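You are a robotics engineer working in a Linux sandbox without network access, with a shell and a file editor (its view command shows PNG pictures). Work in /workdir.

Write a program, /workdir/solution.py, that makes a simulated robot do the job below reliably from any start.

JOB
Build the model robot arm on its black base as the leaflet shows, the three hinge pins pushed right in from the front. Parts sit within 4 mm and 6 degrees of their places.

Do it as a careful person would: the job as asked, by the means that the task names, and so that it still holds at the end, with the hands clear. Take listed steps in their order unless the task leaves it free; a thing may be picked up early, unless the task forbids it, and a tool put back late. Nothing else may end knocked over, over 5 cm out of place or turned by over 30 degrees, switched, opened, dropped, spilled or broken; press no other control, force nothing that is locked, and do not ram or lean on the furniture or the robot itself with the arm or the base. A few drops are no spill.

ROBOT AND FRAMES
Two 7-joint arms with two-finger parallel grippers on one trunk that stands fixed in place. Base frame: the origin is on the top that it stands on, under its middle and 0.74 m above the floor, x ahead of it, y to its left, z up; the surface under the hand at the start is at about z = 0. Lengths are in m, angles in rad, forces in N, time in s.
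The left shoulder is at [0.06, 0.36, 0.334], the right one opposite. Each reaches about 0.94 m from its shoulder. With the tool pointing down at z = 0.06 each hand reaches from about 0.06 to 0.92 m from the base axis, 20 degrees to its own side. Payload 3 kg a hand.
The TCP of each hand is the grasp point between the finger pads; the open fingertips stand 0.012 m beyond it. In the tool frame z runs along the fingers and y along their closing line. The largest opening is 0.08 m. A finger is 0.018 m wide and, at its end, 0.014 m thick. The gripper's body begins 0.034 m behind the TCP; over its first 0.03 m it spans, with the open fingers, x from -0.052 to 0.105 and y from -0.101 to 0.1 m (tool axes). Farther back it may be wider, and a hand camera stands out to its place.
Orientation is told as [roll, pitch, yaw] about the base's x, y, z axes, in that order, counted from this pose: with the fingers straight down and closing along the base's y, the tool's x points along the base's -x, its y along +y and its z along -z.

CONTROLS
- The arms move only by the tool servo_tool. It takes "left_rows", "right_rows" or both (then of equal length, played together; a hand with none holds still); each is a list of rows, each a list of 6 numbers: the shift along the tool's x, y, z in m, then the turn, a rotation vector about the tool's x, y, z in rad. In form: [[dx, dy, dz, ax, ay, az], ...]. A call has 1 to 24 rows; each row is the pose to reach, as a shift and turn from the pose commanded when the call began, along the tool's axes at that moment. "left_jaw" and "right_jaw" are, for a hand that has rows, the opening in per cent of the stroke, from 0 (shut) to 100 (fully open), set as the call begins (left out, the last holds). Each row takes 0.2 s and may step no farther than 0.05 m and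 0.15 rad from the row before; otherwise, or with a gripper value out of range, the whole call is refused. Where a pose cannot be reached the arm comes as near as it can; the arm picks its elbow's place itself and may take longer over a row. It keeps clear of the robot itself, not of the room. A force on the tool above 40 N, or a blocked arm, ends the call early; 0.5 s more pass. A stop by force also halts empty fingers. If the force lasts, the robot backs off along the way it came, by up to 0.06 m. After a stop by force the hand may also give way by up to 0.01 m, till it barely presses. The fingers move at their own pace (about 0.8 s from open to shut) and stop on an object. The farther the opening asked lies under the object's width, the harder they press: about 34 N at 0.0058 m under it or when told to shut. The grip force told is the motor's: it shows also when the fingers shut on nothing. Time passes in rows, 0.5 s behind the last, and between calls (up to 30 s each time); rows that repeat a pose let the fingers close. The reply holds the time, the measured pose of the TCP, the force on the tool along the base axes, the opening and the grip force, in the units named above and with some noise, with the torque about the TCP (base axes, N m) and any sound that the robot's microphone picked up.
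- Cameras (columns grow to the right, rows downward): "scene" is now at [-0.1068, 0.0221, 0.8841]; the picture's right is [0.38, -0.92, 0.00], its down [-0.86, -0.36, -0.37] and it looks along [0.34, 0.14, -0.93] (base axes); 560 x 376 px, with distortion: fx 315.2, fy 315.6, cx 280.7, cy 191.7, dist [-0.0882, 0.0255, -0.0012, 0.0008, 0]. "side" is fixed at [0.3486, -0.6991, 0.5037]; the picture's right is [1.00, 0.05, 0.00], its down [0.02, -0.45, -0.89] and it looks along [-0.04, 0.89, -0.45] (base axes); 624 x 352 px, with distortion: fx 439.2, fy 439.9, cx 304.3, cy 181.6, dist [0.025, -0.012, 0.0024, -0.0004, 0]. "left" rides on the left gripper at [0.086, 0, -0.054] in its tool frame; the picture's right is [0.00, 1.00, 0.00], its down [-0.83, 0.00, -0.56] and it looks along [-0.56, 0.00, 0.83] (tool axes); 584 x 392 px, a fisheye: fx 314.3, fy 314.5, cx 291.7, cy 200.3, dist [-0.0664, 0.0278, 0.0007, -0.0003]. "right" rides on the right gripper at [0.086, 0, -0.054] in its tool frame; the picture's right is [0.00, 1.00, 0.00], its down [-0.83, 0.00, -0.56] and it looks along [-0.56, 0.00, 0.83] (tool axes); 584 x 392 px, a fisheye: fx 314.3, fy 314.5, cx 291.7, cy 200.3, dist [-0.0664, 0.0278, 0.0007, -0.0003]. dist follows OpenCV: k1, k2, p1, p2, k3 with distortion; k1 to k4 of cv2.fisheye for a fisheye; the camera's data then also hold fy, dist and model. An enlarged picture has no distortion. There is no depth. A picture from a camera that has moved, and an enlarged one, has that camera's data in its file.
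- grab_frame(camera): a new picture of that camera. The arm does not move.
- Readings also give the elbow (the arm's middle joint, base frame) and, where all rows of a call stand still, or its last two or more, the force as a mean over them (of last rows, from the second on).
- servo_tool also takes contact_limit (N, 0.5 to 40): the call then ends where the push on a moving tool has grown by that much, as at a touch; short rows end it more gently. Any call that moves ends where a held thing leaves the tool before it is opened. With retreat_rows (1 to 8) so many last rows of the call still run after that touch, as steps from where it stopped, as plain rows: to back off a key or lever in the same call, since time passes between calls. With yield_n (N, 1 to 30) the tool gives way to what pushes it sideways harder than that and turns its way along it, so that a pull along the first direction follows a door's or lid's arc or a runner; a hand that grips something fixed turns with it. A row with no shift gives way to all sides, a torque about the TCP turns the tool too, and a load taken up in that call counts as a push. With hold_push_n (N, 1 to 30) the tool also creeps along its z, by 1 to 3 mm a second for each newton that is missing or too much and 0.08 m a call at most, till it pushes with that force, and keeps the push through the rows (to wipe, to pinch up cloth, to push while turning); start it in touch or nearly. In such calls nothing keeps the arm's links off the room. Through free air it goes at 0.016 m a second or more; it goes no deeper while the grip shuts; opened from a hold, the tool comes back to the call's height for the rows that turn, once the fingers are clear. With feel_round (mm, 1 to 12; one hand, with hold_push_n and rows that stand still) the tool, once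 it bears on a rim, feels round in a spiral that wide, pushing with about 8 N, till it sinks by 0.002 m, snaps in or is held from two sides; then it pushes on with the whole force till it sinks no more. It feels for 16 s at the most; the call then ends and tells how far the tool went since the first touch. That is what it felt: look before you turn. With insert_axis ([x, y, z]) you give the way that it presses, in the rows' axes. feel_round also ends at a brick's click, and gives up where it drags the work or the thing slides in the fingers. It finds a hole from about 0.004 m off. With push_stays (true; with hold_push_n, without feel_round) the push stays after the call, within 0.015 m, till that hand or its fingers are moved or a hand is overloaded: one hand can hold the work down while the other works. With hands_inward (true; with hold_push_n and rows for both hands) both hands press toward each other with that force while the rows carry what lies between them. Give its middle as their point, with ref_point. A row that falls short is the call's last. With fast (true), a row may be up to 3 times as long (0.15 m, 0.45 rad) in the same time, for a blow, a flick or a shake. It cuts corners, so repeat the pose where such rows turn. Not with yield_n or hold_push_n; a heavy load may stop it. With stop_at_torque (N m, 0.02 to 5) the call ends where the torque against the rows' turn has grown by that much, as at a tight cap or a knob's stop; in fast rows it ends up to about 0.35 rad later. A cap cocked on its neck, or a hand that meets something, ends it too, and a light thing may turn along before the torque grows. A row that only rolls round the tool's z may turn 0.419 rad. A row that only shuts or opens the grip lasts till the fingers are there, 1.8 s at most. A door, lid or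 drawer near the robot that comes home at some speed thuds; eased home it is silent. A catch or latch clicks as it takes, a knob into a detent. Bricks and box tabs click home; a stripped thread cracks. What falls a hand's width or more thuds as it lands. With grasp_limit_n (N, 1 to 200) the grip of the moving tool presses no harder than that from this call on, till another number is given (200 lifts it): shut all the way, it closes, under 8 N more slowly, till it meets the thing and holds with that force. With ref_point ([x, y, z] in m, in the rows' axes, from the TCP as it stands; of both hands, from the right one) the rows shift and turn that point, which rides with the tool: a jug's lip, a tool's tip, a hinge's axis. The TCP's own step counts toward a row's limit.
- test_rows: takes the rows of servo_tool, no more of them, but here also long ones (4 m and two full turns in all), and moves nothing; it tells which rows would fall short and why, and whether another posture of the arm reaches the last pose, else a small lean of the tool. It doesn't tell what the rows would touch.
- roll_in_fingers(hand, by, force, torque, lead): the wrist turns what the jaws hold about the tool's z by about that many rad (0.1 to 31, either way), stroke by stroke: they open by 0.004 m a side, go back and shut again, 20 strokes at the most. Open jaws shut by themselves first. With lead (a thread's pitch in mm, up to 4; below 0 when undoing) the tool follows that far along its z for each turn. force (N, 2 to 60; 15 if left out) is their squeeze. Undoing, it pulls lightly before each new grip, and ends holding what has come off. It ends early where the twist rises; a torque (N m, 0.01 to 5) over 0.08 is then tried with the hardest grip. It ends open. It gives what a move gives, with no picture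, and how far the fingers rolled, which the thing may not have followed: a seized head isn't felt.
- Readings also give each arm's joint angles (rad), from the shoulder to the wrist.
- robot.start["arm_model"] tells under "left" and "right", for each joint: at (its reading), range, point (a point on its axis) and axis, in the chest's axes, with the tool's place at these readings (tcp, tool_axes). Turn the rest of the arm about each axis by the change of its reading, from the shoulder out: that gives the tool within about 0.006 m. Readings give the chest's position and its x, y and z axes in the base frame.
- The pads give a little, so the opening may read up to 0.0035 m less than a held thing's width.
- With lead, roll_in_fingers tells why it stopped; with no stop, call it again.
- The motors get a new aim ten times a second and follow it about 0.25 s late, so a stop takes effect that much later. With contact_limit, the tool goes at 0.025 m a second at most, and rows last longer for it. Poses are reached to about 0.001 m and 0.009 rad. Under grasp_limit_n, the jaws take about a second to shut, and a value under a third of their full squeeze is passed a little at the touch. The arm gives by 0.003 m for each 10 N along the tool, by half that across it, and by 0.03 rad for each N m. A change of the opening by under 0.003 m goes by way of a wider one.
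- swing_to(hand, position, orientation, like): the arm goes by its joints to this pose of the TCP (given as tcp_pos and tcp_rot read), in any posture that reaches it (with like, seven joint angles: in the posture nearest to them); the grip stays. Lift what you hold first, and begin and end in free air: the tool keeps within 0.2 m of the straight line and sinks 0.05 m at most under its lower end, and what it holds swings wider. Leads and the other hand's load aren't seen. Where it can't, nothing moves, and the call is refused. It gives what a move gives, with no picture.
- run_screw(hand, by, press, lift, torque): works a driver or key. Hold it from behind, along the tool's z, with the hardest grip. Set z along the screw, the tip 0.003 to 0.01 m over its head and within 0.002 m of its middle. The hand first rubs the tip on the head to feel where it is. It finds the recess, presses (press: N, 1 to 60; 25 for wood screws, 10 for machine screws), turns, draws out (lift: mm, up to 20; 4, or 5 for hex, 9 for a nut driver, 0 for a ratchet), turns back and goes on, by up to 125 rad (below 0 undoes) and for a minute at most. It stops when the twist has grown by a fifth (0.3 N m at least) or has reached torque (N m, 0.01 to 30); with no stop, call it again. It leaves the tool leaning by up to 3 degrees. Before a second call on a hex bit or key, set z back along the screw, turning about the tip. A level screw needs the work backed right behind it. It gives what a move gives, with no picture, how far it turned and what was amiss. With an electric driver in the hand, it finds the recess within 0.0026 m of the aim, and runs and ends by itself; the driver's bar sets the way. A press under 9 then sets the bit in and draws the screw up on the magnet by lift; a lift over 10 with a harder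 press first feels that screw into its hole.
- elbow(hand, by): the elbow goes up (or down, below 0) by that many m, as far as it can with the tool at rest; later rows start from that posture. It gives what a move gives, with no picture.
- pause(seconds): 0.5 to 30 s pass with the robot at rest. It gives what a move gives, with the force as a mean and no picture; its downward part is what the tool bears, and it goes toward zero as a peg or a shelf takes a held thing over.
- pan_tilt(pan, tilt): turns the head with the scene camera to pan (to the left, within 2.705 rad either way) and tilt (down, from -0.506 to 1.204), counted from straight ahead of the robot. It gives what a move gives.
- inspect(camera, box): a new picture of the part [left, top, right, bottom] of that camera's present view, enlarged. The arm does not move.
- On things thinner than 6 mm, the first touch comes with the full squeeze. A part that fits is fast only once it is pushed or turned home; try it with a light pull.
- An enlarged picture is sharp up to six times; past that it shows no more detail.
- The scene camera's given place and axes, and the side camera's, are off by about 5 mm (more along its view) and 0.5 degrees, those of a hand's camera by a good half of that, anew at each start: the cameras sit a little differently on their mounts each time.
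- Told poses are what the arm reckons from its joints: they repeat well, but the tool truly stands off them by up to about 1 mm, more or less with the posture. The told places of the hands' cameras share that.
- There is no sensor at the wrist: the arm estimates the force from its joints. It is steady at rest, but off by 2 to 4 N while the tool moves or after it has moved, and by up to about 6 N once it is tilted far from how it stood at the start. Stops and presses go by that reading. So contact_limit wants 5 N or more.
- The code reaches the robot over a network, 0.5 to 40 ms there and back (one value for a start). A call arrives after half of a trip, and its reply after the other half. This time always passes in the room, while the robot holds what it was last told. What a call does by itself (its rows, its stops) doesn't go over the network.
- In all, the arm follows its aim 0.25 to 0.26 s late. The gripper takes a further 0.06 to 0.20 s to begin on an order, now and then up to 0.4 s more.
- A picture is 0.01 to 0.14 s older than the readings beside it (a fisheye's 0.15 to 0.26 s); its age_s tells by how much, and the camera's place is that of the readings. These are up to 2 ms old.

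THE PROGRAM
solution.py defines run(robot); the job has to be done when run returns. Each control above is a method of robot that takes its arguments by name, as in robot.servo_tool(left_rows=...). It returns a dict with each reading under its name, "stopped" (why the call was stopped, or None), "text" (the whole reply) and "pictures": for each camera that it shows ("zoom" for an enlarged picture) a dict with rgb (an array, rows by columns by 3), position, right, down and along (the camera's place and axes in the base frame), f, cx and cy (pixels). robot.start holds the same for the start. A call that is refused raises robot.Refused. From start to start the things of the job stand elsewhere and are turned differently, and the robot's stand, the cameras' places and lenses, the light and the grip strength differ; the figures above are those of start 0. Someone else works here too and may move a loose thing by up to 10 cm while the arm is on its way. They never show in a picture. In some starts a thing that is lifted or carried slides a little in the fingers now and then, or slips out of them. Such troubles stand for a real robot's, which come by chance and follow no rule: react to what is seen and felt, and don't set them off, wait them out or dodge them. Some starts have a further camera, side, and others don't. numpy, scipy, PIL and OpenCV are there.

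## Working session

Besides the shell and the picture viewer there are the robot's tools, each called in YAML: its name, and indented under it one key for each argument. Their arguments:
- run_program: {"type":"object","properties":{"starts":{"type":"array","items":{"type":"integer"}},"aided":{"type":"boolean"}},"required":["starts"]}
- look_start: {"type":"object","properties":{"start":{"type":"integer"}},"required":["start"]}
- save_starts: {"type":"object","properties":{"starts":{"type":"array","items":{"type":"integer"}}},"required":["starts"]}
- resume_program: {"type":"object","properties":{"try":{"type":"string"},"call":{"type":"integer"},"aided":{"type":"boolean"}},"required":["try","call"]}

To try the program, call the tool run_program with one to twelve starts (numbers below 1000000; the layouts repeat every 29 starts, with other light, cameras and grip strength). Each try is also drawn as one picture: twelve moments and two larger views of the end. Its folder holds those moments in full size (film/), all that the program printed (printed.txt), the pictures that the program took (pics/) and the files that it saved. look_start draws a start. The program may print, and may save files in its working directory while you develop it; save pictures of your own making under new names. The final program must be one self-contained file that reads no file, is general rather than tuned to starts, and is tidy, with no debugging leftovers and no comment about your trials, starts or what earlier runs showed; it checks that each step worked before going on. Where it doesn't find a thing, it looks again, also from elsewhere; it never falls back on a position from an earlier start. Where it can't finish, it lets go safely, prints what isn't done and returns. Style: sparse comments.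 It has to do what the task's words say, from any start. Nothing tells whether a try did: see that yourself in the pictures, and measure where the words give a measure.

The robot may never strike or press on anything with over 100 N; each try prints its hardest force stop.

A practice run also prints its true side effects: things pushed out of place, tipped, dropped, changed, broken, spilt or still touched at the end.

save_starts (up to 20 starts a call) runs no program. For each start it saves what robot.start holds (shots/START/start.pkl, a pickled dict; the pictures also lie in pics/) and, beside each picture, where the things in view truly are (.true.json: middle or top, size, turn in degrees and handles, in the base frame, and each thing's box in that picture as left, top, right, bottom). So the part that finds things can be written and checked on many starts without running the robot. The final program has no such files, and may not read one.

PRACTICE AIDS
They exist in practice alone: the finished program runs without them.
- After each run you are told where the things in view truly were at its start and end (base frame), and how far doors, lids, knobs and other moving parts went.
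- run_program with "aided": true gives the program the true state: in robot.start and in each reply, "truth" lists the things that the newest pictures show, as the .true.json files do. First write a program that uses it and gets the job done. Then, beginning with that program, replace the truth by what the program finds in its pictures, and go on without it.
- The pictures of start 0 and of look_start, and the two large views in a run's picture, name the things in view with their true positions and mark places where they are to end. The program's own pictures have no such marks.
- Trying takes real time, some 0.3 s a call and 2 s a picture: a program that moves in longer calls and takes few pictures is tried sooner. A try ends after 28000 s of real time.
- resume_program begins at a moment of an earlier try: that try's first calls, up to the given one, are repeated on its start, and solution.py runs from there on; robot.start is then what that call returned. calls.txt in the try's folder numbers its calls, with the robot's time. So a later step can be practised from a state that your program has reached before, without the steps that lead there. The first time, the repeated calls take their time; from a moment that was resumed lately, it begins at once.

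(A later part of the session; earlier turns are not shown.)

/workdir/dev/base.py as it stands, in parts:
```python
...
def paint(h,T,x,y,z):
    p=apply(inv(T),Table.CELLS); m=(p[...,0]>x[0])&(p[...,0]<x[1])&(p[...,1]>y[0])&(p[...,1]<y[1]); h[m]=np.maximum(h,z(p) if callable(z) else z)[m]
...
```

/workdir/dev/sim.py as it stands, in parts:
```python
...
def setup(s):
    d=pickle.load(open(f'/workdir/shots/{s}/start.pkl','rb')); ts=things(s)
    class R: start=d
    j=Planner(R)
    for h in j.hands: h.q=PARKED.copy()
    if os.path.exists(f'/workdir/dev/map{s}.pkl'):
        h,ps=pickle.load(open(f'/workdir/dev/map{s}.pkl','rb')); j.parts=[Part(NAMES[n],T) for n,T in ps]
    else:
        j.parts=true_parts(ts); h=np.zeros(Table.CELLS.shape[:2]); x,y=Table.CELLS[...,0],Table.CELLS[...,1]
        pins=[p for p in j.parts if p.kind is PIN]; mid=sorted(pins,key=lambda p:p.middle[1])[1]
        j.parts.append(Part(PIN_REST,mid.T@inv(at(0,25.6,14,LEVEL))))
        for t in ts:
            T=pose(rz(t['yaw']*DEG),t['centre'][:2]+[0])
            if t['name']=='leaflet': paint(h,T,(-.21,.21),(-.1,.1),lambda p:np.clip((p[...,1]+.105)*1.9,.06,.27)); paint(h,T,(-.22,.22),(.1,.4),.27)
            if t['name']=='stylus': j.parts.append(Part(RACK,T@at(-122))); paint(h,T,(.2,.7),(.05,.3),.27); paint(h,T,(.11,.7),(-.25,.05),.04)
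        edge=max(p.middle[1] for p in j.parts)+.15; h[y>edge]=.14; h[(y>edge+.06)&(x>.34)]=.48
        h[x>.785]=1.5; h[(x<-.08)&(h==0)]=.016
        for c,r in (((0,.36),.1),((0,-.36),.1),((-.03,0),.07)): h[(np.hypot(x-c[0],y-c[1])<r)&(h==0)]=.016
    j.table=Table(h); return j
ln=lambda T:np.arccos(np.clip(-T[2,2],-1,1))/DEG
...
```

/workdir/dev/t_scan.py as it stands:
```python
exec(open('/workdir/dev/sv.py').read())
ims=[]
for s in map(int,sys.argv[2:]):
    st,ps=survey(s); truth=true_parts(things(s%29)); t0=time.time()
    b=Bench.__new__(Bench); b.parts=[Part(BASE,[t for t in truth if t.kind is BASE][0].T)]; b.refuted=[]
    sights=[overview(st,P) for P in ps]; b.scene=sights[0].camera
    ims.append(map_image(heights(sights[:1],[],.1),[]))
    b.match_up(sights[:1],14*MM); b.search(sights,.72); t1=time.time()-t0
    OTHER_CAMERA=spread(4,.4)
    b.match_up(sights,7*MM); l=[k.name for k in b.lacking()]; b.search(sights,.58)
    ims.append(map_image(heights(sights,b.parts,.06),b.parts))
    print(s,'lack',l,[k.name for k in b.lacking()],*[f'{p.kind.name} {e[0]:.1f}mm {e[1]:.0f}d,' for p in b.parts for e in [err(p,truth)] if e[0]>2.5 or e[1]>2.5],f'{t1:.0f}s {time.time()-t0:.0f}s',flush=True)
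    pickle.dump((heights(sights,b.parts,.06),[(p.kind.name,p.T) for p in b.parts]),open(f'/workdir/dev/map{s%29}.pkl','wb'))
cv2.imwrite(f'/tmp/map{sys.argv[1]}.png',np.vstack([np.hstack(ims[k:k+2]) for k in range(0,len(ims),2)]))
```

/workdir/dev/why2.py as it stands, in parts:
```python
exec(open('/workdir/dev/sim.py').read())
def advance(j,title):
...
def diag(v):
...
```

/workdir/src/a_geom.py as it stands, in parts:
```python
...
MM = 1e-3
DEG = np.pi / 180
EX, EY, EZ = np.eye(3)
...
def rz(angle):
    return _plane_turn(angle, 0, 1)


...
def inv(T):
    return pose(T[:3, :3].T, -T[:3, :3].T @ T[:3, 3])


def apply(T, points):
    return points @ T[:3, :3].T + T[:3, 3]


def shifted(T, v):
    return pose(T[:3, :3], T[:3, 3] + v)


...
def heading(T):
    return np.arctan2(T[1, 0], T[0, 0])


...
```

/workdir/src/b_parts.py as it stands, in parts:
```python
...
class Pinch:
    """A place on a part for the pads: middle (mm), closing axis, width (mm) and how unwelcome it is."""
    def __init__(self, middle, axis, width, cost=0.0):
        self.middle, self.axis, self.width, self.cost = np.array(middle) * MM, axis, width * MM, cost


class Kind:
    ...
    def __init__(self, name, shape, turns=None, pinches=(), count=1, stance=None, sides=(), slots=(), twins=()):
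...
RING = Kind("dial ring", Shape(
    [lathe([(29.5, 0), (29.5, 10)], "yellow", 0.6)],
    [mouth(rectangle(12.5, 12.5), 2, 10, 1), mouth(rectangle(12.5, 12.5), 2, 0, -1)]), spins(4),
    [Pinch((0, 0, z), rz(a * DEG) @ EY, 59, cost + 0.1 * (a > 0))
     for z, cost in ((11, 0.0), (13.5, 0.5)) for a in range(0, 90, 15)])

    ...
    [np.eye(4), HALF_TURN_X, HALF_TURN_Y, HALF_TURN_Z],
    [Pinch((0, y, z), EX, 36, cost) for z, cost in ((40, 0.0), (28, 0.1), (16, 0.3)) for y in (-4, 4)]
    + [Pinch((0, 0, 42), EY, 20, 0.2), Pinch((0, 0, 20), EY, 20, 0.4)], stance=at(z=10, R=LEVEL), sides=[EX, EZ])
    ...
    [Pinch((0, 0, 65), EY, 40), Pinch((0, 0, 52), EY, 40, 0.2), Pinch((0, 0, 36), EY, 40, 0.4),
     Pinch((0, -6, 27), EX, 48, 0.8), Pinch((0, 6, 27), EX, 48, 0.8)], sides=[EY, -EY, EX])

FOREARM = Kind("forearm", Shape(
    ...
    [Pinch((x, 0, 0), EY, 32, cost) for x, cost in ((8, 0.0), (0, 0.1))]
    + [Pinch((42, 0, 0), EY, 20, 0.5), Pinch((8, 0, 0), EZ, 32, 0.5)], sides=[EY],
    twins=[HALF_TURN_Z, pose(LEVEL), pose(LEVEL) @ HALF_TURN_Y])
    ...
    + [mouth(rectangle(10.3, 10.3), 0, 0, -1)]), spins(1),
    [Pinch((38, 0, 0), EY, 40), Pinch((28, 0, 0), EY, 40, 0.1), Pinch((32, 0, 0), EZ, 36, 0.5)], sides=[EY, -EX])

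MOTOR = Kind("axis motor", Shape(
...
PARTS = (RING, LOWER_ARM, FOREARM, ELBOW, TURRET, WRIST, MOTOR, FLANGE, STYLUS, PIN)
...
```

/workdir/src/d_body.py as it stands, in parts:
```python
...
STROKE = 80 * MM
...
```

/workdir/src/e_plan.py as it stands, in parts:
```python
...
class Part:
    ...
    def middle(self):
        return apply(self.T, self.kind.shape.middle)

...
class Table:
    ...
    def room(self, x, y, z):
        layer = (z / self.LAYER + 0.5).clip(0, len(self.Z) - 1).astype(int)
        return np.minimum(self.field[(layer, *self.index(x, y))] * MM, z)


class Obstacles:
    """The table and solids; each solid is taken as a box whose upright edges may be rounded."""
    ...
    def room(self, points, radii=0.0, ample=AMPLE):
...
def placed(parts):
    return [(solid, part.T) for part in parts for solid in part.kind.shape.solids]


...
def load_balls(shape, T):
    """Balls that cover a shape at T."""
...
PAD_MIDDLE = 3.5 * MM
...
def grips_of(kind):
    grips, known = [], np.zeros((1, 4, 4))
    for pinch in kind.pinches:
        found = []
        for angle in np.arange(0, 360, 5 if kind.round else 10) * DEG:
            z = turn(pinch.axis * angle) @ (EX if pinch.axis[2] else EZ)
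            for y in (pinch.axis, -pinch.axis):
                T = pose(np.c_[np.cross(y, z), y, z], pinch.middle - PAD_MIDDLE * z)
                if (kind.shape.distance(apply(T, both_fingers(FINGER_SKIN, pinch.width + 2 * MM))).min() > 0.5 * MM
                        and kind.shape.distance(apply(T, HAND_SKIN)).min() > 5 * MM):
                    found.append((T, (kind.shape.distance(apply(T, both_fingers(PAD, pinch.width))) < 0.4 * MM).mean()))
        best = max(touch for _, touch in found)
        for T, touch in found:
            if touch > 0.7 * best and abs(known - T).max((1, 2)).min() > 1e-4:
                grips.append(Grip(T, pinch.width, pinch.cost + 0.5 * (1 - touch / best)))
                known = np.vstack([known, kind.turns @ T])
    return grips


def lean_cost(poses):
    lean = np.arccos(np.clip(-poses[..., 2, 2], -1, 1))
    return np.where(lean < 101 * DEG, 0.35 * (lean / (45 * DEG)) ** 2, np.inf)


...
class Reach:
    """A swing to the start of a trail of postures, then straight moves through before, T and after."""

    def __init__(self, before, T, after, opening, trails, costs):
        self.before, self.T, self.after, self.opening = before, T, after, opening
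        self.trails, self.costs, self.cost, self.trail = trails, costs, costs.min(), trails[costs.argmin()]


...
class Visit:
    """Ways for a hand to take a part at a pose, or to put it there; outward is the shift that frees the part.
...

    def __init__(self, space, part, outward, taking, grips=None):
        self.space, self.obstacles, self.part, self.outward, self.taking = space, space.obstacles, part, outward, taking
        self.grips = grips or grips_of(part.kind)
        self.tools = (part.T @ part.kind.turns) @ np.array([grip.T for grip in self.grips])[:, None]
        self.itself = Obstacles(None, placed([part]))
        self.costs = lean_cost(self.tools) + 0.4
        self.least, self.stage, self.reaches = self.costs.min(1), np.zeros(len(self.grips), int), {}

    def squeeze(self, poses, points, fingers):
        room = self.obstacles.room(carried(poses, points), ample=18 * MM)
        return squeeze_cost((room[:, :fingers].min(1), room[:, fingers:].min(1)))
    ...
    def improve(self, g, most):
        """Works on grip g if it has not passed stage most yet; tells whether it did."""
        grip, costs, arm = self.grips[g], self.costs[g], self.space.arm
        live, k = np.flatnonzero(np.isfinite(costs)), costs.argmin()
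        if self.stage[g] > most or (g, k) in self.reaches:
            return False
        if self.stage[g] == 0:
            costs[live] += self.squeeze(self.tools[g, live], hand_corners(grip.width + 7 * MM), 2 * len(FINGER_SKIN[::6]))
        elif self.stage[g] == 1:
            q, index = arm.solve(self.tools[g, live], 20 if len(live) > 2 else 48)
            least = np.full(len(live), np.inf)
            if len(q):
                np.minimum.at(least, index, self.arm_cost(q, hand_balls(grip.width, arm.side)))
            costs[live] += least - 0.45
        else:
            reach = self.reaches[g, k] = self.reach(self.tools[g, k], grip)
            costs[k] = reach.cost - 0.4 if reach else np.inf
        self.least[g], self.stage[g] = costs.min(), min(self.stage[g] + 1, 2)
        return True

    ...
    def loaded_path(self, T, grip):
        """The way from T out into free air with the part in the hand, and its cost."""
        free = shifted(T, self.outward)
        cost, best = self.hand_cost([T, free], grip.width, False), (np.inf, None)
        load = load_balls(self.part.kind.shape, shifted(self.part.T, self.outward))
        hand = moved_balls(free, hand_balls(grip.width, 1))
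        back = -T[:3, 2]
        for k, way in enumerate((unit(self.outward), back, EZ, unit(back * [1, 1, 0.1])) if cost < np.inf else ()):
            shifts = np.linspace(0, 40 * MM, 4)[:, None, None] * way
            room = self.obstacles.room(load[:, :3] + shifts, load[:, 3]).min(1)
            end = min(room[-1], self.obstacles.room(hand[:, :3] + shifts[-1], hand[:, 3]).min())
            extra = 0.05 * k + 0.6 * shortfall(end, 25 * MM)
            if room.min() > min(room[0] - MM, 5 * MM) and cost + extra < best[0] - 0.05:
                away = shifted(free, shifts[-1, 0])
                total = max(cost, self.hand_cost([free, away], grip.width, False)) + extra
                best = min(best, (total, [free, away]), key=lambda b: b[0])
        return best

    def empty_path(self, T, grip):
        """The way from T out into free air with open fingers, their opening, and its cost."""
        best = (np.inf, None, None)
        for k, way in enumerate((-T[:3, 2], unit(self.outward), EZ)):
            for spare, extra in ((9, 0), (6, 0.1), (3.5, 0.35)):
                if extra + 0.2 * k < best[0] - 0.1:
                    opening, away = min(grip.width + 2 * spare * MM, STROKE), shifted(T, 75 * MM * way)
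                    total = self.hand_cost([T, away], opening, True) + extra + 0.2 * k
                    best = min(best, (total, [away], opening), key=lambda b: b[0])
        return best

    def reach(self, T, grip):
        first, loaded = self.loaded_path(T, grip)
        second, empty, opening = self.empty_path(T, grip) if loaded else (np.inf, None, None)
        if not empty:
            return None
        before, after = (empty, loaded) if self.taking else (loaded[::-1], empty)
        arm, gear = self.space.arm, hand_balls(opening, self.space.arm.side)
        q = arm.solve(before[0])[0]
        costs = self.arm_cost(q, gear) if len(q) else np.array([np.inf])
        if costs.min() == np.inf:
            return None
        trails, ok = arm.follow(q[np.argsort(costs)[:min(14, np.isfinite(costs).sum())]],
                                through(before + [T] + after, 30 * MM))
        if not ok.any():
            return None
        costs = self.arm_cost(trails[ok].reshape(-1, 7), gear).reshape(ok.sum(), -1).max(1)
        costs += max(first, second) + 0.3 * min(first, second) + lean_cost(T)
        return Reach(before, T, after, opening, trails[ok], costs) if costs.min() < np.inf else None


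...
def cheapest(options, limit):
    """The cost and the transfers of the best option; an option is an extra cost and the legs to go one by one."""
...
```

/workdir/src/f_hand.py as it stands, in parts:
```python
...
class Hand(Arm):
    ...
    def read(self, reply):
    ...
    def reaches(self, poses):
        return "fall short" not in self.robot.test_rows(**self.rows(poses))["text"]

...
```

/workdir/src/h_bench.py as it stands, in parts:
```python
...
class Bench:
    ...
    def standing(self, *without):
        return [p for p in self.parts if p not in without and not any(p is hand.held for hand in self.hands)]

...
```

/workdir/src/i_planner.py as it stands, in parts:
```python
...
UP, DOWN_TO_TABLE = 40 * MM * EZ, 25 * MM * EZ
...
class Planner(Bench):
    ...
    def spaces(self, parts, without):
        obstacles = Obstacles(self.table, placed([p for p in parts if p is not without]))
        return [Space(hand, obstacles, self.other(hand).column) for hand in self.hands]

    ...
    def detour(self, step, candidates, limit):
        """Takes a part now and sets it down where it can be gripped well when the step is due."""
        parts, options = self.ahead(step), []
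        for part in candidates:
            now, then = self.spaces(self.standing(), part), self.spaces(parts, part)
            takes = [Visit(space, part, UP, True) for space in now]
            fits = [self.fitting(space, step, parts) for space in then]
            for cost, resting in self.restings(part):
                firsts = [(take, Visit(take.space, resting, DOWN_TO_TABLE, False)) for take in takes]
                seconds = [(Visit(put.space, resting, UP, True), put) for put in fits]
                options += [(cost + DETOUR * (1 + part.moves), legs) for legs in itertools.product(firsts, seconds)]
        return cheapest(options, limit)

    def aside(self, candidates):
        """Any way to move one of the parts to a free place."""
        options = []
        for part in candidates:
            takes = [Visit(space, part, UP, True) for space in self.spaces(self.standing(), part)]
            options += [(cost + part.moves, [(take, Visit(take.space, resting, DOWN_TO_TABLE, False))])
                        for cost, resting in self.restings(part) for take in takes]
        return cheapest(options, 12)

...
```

```bash
cd /workdir && export OMP_NUM_THREADS=1 OPENBLAS_NUM_THREADS=1 && python - <<'E'
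p='/workdir/src/b_parts.py'; s=open(p).read()
s=s.replace('''    [Pinch((0, 0, z), rz(a * DEG) @ EY, 59, cost + 0.1 * (a > 0))
     for z, cost in ((11, 0.0), (13.5, 0.5)) for a in range(0, 90, 15)])''','''    [Pinch(rz(a * DEG) @ (x, 0, z), rz(a * DEG) @ EY, 59, cost + 0.1 * (a > 0))
     for x, z, cost in ((0, 11, 0.0), (0, 13.5, 0.5), (7, 13.5, 1.0)) for a in range(0, 90, 15)])''')
s=s.replace('''Pinch((0, 6, 27), EX, 48, 0.8)], sides''','''Pinch((0, 6, 27), EX, 48, 0.8)]
    + [Pinch((0, 0, z), rz(a * DEG) @ EY, 32, 1.0) for a in range(0, 180, 15) for z in (87.5, 90.5)], sides''')
s=s.replace("((40, 0.0), (28, 0.1), (16, 0.3))","((40, 0.0), (28, 0.1), (16, 0.3), (0, 0.5))")
s=s.replace('''    + [Pinch((42, 0, 0), EY, 20, 0.5), Pinch((8, 0, 0), EZ, 32, 0.5)]''','''    + [Pinch((x, 0, 7), EY, 32, 0.3) for x in (-10, 0, 8)]
    + [Pinch((42, 0, 2), EY, 20, 0.5), Pinch((-40, 0, 2), EY, 20, 1.0), Pinch((8, 0, 0), EZ, 32, 0.5)]''')
s=s.replace('''Pinch((28, 0, 0), EY, 40, 0.1), Pinch((32, 0, 0), EZ, 36, 0.5)], sides''','''Pinch((28, 0, 0), EY, 40, 0.1), Pinch((32, 0, 0), EZ, 36, 0.5)]
    + [Pinch((x, 0, 9), EY, 40, 0.3) for x in (12, 30, 48)], sides''')
open(p,'w').write(s)

p='/workdir/src/e_plan.py'; s=open(p).read()
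s=s.replace('''            if touch > 0.7 * best and''','''            if touch > 0.7 * best and''').replace("best = max(touch for _, touch in found)","best = max((touch for _, touch in found), default=0)")
s=s.replace('''    def __init__(self, space, part, outward, taking, grips=None):''','''    def __init__(self, space, part, outward, taking, grips=None, askew=False):''')
s=s.replace('''        self.itself = Obstacles(None, placed([part]))
        self.costs = lean_cost(self.tools) + 0.4
''','''        self.itself = Obstacles(None, placed([part]))
        skews = SKEWS if askew and not part.kind.round and part.kind is not RING else SKEWS[:1]
        self.skews = np.repeat(skews, self.tools.shape[1])
        self.tools = np.concatenate([skewed(self.tools, skew) for skew in skews], 1)
        self.costs = lean_cost(self.tools) + 0.4 + skew_cost(self.skews)
''')
s=s.replace('''            reach = self.reaches[g, k] = self.reach(self.tools[g, k], grip)
            costs[k] = reach.cost - 0.4 if reach else np.inf''','''            reach = self.reaches[g, k] = self.reach(self.tools[g, k], grip, self.skews[k])
            costs[k] = reach.cost - 0.4 + skew_cost(self.skews[k]) if reach else np.inf''')
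s=s.replace('''        load = load_balls(self.part.kind.shape, shifted(self.part.T, self.outward))
''','''        load = load_balls(self.part.kind.shape, free @ inv(grip.T))
''')
s=s.replace("def empty_path(self, T, grip):","def empty_path(self, T, width):").replace("min(grip.width + 2 * spare * MM, STROKE)","min(width + 2 * spare * MM, STROKE)")
s=s.replace('''    def reach(self, T, grip):
        first, loaded = self.loaded_path(T, grip)
        second, empty, opening = self.empty_path(T, grip) if loaded else (np.inf, None, None)
''','''    def reach(self, T, grip, skew):
        if skew:
            swept = apply(T @ inv(grip.T), self.part.kind.shape.points[::10])
            if self.obstacles.room(np.c_[swept[:, :2], np.maximum(swept[:, 2], 8 * MM)]).min() < 3 * MM:
                return None
        first, loaded = self.loaded_path(T, grip)
        second, empty, opening = self.empty_path(T, span(grip.width, skew)) if loaded else (np.inf, None, None)
''')
s=s.replace("return Reach(before, T, after, opening, trails[ok], costs)","return Reach(before, T, after, opening, skew, trails[ok], costs)")
s=s.replace('''    def __init__(self, before, T, after, opening, trails, costs):
        self.before, self.T, self.after, self.opening = before, T, after, opening''','''    def __init__(self, before, T, after, opening, skew, trails, costs):
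        self.before, self.T, self.after, self.opening, self.skew = before, T, after, opening, skew''')
s=s.replace('''def lean_cost(''','''def skewed(tools, skew):
    """Tool poses turned about the upright through their pads."""
    tools, pads = tools.copy(), tools[..., :3, 3] + PAD_MIDDLE * tools[..., :3, 2]
    tools[..., :3, :3] = rz(skew) @ tools[..., :3, :3]
    tools[..., :3, 3] = pads - PAD_MIDDLE * tools[..., :3, 2]
    return tools


def span(width, skew):
    """How far apart the pads stand on a part that lies askew between them."""
    return width / np.cos(skew) + 20 * MM * np.tan(abs(skew))


def skew_cost(skew):
    return (skew != 0) * 1.5 + 3 * abs(skew)


def lean_cost(''')
s=s.replace("EASY = ","SKEWS = np.array([0, -12, 12, -24, 24, -36, 36]) * DEG\nEASY = ")
open(p,'w').write(s)
p='/workdir/src/i_planner.py'; s=open(p).read()
s=s.replace("takes = [Visit(space, part, UP, True) for space in now]","takes = [Visit(space, part, UP, True, askew=True) for space in now]")
s=s.replace("takes = [Visit(space, part, UP, True) for space in self.spaces(self.standing(), part)]","takes = [Visit(space, part, UP, True, askew=True) for space in self.spaces(self.standing(), part)]")
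open(p,'w').write(s)
p='/workdir/dev/sim.py'; s=open(p).read()
s=s.replace("paint(h,T,(.11,.7),(-.25,.05),.04)","paint(h,T,(.13,.7),(-.13,.05),.04)")
open(p,'w').write(s)
E
for s in 13 14; do cp runs/024_start$s/map.pkl dev/map$s.pkl; done
(python dev/t_scan.py 0 0 1 2 3 4 6 & python dev/t_scan.py 1 7 8 9 39 51 46; wait) >/dev/null
cat > dev/takes.py <<'E'
"""which parts cannot be taken at the start, with everything else cleared away"""
exec(open('/workdir/dev/why2.py').read())
for s in map(int,sys.argv[1:]):
    j=setup(s)
    for p in j.parts:
        if p.kind not in PARTS: continue
        fixed=[o for o in j.parts if o.kind not in PARTS]
        c,tr=cheapest([(0,[(Visit(x,p,UP,True,askew=True),)]) for x in j.spaces(fixed,p)],9)
        if c>2.2: print(s,p.kind.name,p.middle[:2],f'{heading(p.T)/DEG:.0f} cost {c:.1f}',f'skew {tr[0].take.skew/DEG:.0f} lean {ln(tr[0].take.T):.0f}' if tr else [diag(Visit(x,p,UP,True,askew=True)) for x in j.spaces(fixed,p)],flush=True)
E
(python dev/takes.py $(seq 0 14) > /tmp/s0.txt 2>&1 & python dev/takes.py $(seq 15 28) > /tmp/s1.txt 2>&1; wait); cat /tmp/s0.txt /tmp/s1.txt
```

```text
4 dial ring [0.156 0.259] -1 cost 3.4 skew 0 lean 30
9 elbow housing [0.172 0.29 ] 80 cost 2.9 skew 0 lean 80
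9 wrist housing [ 0.024 -0.153] -73 cost 3.1 skew 24 lean 10
11 axis motor [ 0.18  -0.326] 120 cost inf ['l: hand 960/1920 ik 827 free 11 best 14mm ball 52(link 7) lean 65', 'r: hand 960/1920 ik 591 free 17 best 14mm ball 52(link 7) lean 65']
13 dial ring [ 0.101 -0.021] 46 cost inf ['l: hand 450/1608 ik 450 free 0 best -10mm ball 46(link 7) lean 50', 'r: hand 450/1608 ik 448 free 0 best -10mm ball 46(link 7) lean 50']
14 forearm [0.123 0.235] 49 cost 4.0 skew 24 lean 30
14 dial ring [0.181 0.372] -11 cost inf ['l: hand 519/1608 ik 308 free 0 best -16mm ball 48(link 7) lean 30', 'r: hand 519/1608 ik 429 free 0 best -16mm ball 48(link 7) lean 30']
15 wrist housing [0.473 0.22 ] 87 cost inf ['l: hand 0/1113', 'r: hand 0/1113']
17 forearm [0.009 0.185] 118 cost 2.7 skew 0 lean 10
20 wrist housing [ 0.065 -0.189] -18 cost 3.4 skew -24 lean 0
24 turret [0.163 0.276] 96 cost 3.8 skew 24 lean 40
25 elbow housing [0.187 0.332] 80 cost 2.6 skew 0 lean 70
26 wrist housing [ 0.189 -0.215] 133 cost 2.9 skew -12 lean 40
```

```bash
cd /workdir; ls -la . src dev; wc -l src/*.py; cat build.py
```

```text
.:
total 168
drwxr-xr-x  8 agent agent  4096 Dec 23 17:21 .
drwxr-xr-x 22 root  root   4096 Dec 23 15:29 ..
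-rw-r--r--  1 agent agent   426 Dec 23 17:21 build.py
drwxr-xr-x  2 agent agent  4096 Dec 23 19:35 dev
-rw-r--r--  1 agent agent  1420 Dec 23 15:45 kin0.py
-rw-r--r--  1 agent agent  2012 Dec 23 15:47 kin1.py
-rw-r--r--  1 agent agent  2131 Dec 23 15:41 lib0.py
-rw-r--r--  1 agent agent   504 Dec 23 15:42 mont.py
drwxr-xr-x  2 agent agent  4096 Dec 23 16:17 pics
drwxr-xr-x 44 agent agent  4096 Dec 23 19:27 runs
drwxr-xr-x 42 agent agent  4096 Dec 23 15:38 shots
-rw-r--r--  1 agent agent  4196 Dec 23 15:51 shots7.pkl
-rw-r--r--  1 agent agent 95077 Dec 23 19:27 solution.py
drwxr-xr-x  2 agent agent  4096 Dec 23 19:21 src
drwxr-xr-x  3 agent agent  4096 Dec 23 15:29 start0
-rw-r--r--  1 agent agent  1018 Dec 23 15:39 truth.py

dev:
total 18476
drwxr-xr-x 2 agent agent    4096 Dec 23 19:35 .
drwxr-xr-x 8 agent agent    4096 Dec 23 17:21 ..
-rw-r--r-- 1 agent agent    1076 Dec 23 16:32 base.py
-rw-r--r-- 1 agent agent    3448 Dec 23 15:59 bundle.py
-rw-r--r-- 1 agent agent    5592 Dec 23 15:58 dims.py
-rw-r--r-- 1 agent agent    1960 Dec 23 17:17 feas.py
-rw-r--r-- 1 agent agent    2645 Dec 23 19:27 hooks.py
-rwxr-xr-x 1 agent agent     286 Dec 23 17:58 log.sh
-rw-r--r-- 1 agent agent    1858 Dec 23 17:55 look.py
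-rw-r--r-- 1 agent agent 1342286 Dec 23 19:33 map0.pkl
-rw-r--r-- 1 agent agent 1342286 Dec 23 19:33 map1.pkl
-rw-r--r-- 1 agent agent 1342286 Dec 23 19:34 map10.pkl
-rw-r--r-- 1 agent agent 1342286 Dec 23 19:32 map13.pkl
-rw-r--r-- 1 agent agent 1342286 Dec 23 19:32 map14.pkl
-rw-r--r-- 1 agent agent 1342286 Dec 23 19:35 map17.pkl
-rw-r--r-- 1 agent agent 1342286 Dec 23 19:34 map2.pkl
-rw-r--r-- 1 agent agent 1342286 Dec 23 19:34 map22.pkl
-rw-r--r-- 1 agent agent 1342286 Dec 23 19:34 map3.pkl
-rw-r--r-- 1 agent agent 1342286 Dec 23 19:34 map4.pkl
-rw-r--r-- 1 agent agent 1342286 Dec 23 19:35 map6.pkl
-rw-r--r-- 1 agent agent 1342286 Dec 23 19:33 map7.pkl
-rw-r--r-- 1 agent agent 1342286 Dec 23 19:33 map8.pkl
-rw-r--r-- 1 agent agent 1342286 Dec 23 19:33 map9.pkl
-rw-r--r-- 1 agent agent    7919 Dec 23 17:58 old_job.py
-rw-r--r-- 1 agent agent    1800 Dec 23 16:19 ov.py
-rw-r--r-- 1 agent agent    6198 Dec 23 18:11 refine.py
-rw-r--r-- 1 agent agent    1433 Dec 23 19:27 replay.py
-rw-r--r-- 1 agent agent    2343 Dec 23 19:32 sim.py
-rw-r--r-- 1 agent agent    1541 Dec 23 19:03 sv.py
-rw-r--r-- 1 agent agent    1064 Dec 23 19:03 t_scan.py
-rw-r--r-- 1 agent agent    1028 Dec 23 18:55 t_stat.py
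-rw-r--r-- 1 agent agent     966 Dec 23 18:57 t_stat2.py
-rw-r--r-- 1 agent agent     625 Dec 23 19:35 takes.py
-rw-r--r-- 1 agent agent     821 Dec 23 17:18 why.py
-rw-r--r-- 1 agent agent    1748 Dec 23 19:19 why2.py
-rw-r--r-- 1 agent agent    2392 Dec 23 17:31 x_self.py
-rw-r--r-- 1 agent agent      74 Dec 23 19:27 x_survey.py
-rw-r--r-- 1 agent agent    1033 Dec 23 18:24 x_swing.py

src:
total 120
drwxr-xr-x 2 agent agent  4096 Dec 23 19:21 .
drwxr-xr-x 8 agent agent  4096 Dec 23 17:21 ..
-rw-r--r-- 1 agent agent 10157 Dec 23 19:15 a_geom.py
-rw-r--r-- 1 agent agent  8268 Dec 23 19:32 b_parts.py
-rw-r--r-- 1 agent agent  9845 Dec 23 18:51 c_vision.py
-rw-r--r-- 1 agent agent  8540 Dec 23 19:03 d_body.py
-rw-r--r-- 1 agent agent 20036 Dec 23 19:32 e_plan.py
-rw-r--r-- 1 agent agent  7771 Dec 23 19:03 f_hand.py
-rw-r--r-- 1 agent agent 10916 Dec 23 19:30 g_survey.py
-rw-r--r-- 1 agent agent 13309 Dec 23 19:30 h_bench.py
-rw-r--r-- 1 agent agent  5095 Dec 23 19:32 i_planner.py
  272 src/a_geom.py
  156 src/b_parts.py
  205 src/c_vision.py
  165 src/d_body.py
  420 src/e_plan.py
  165 src/f_hand.py
  189 src/g_survey.py
  253 src/h_bench.py
  101 src/i_planner.py
 1926 total
import glob,sys
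dev=len(sys.argv)>1
text=''.join(open(f).read() for f in sorted(glob.glob('/workdir/src/*.py')))
if dev: text+='\n\n'+open('/workdir/dev/hooks.py').read()+''.join(open(f).read() for f in sys.argv[2:])
else: text=''.join(l for l in text.splitlines(True) if not l.rstrip().endswith('# dev'))
compile(text,'solution.py','exec'); open('/workdir/solution.py','w').write(text); print(len(text.splitlines()),'lines')
```

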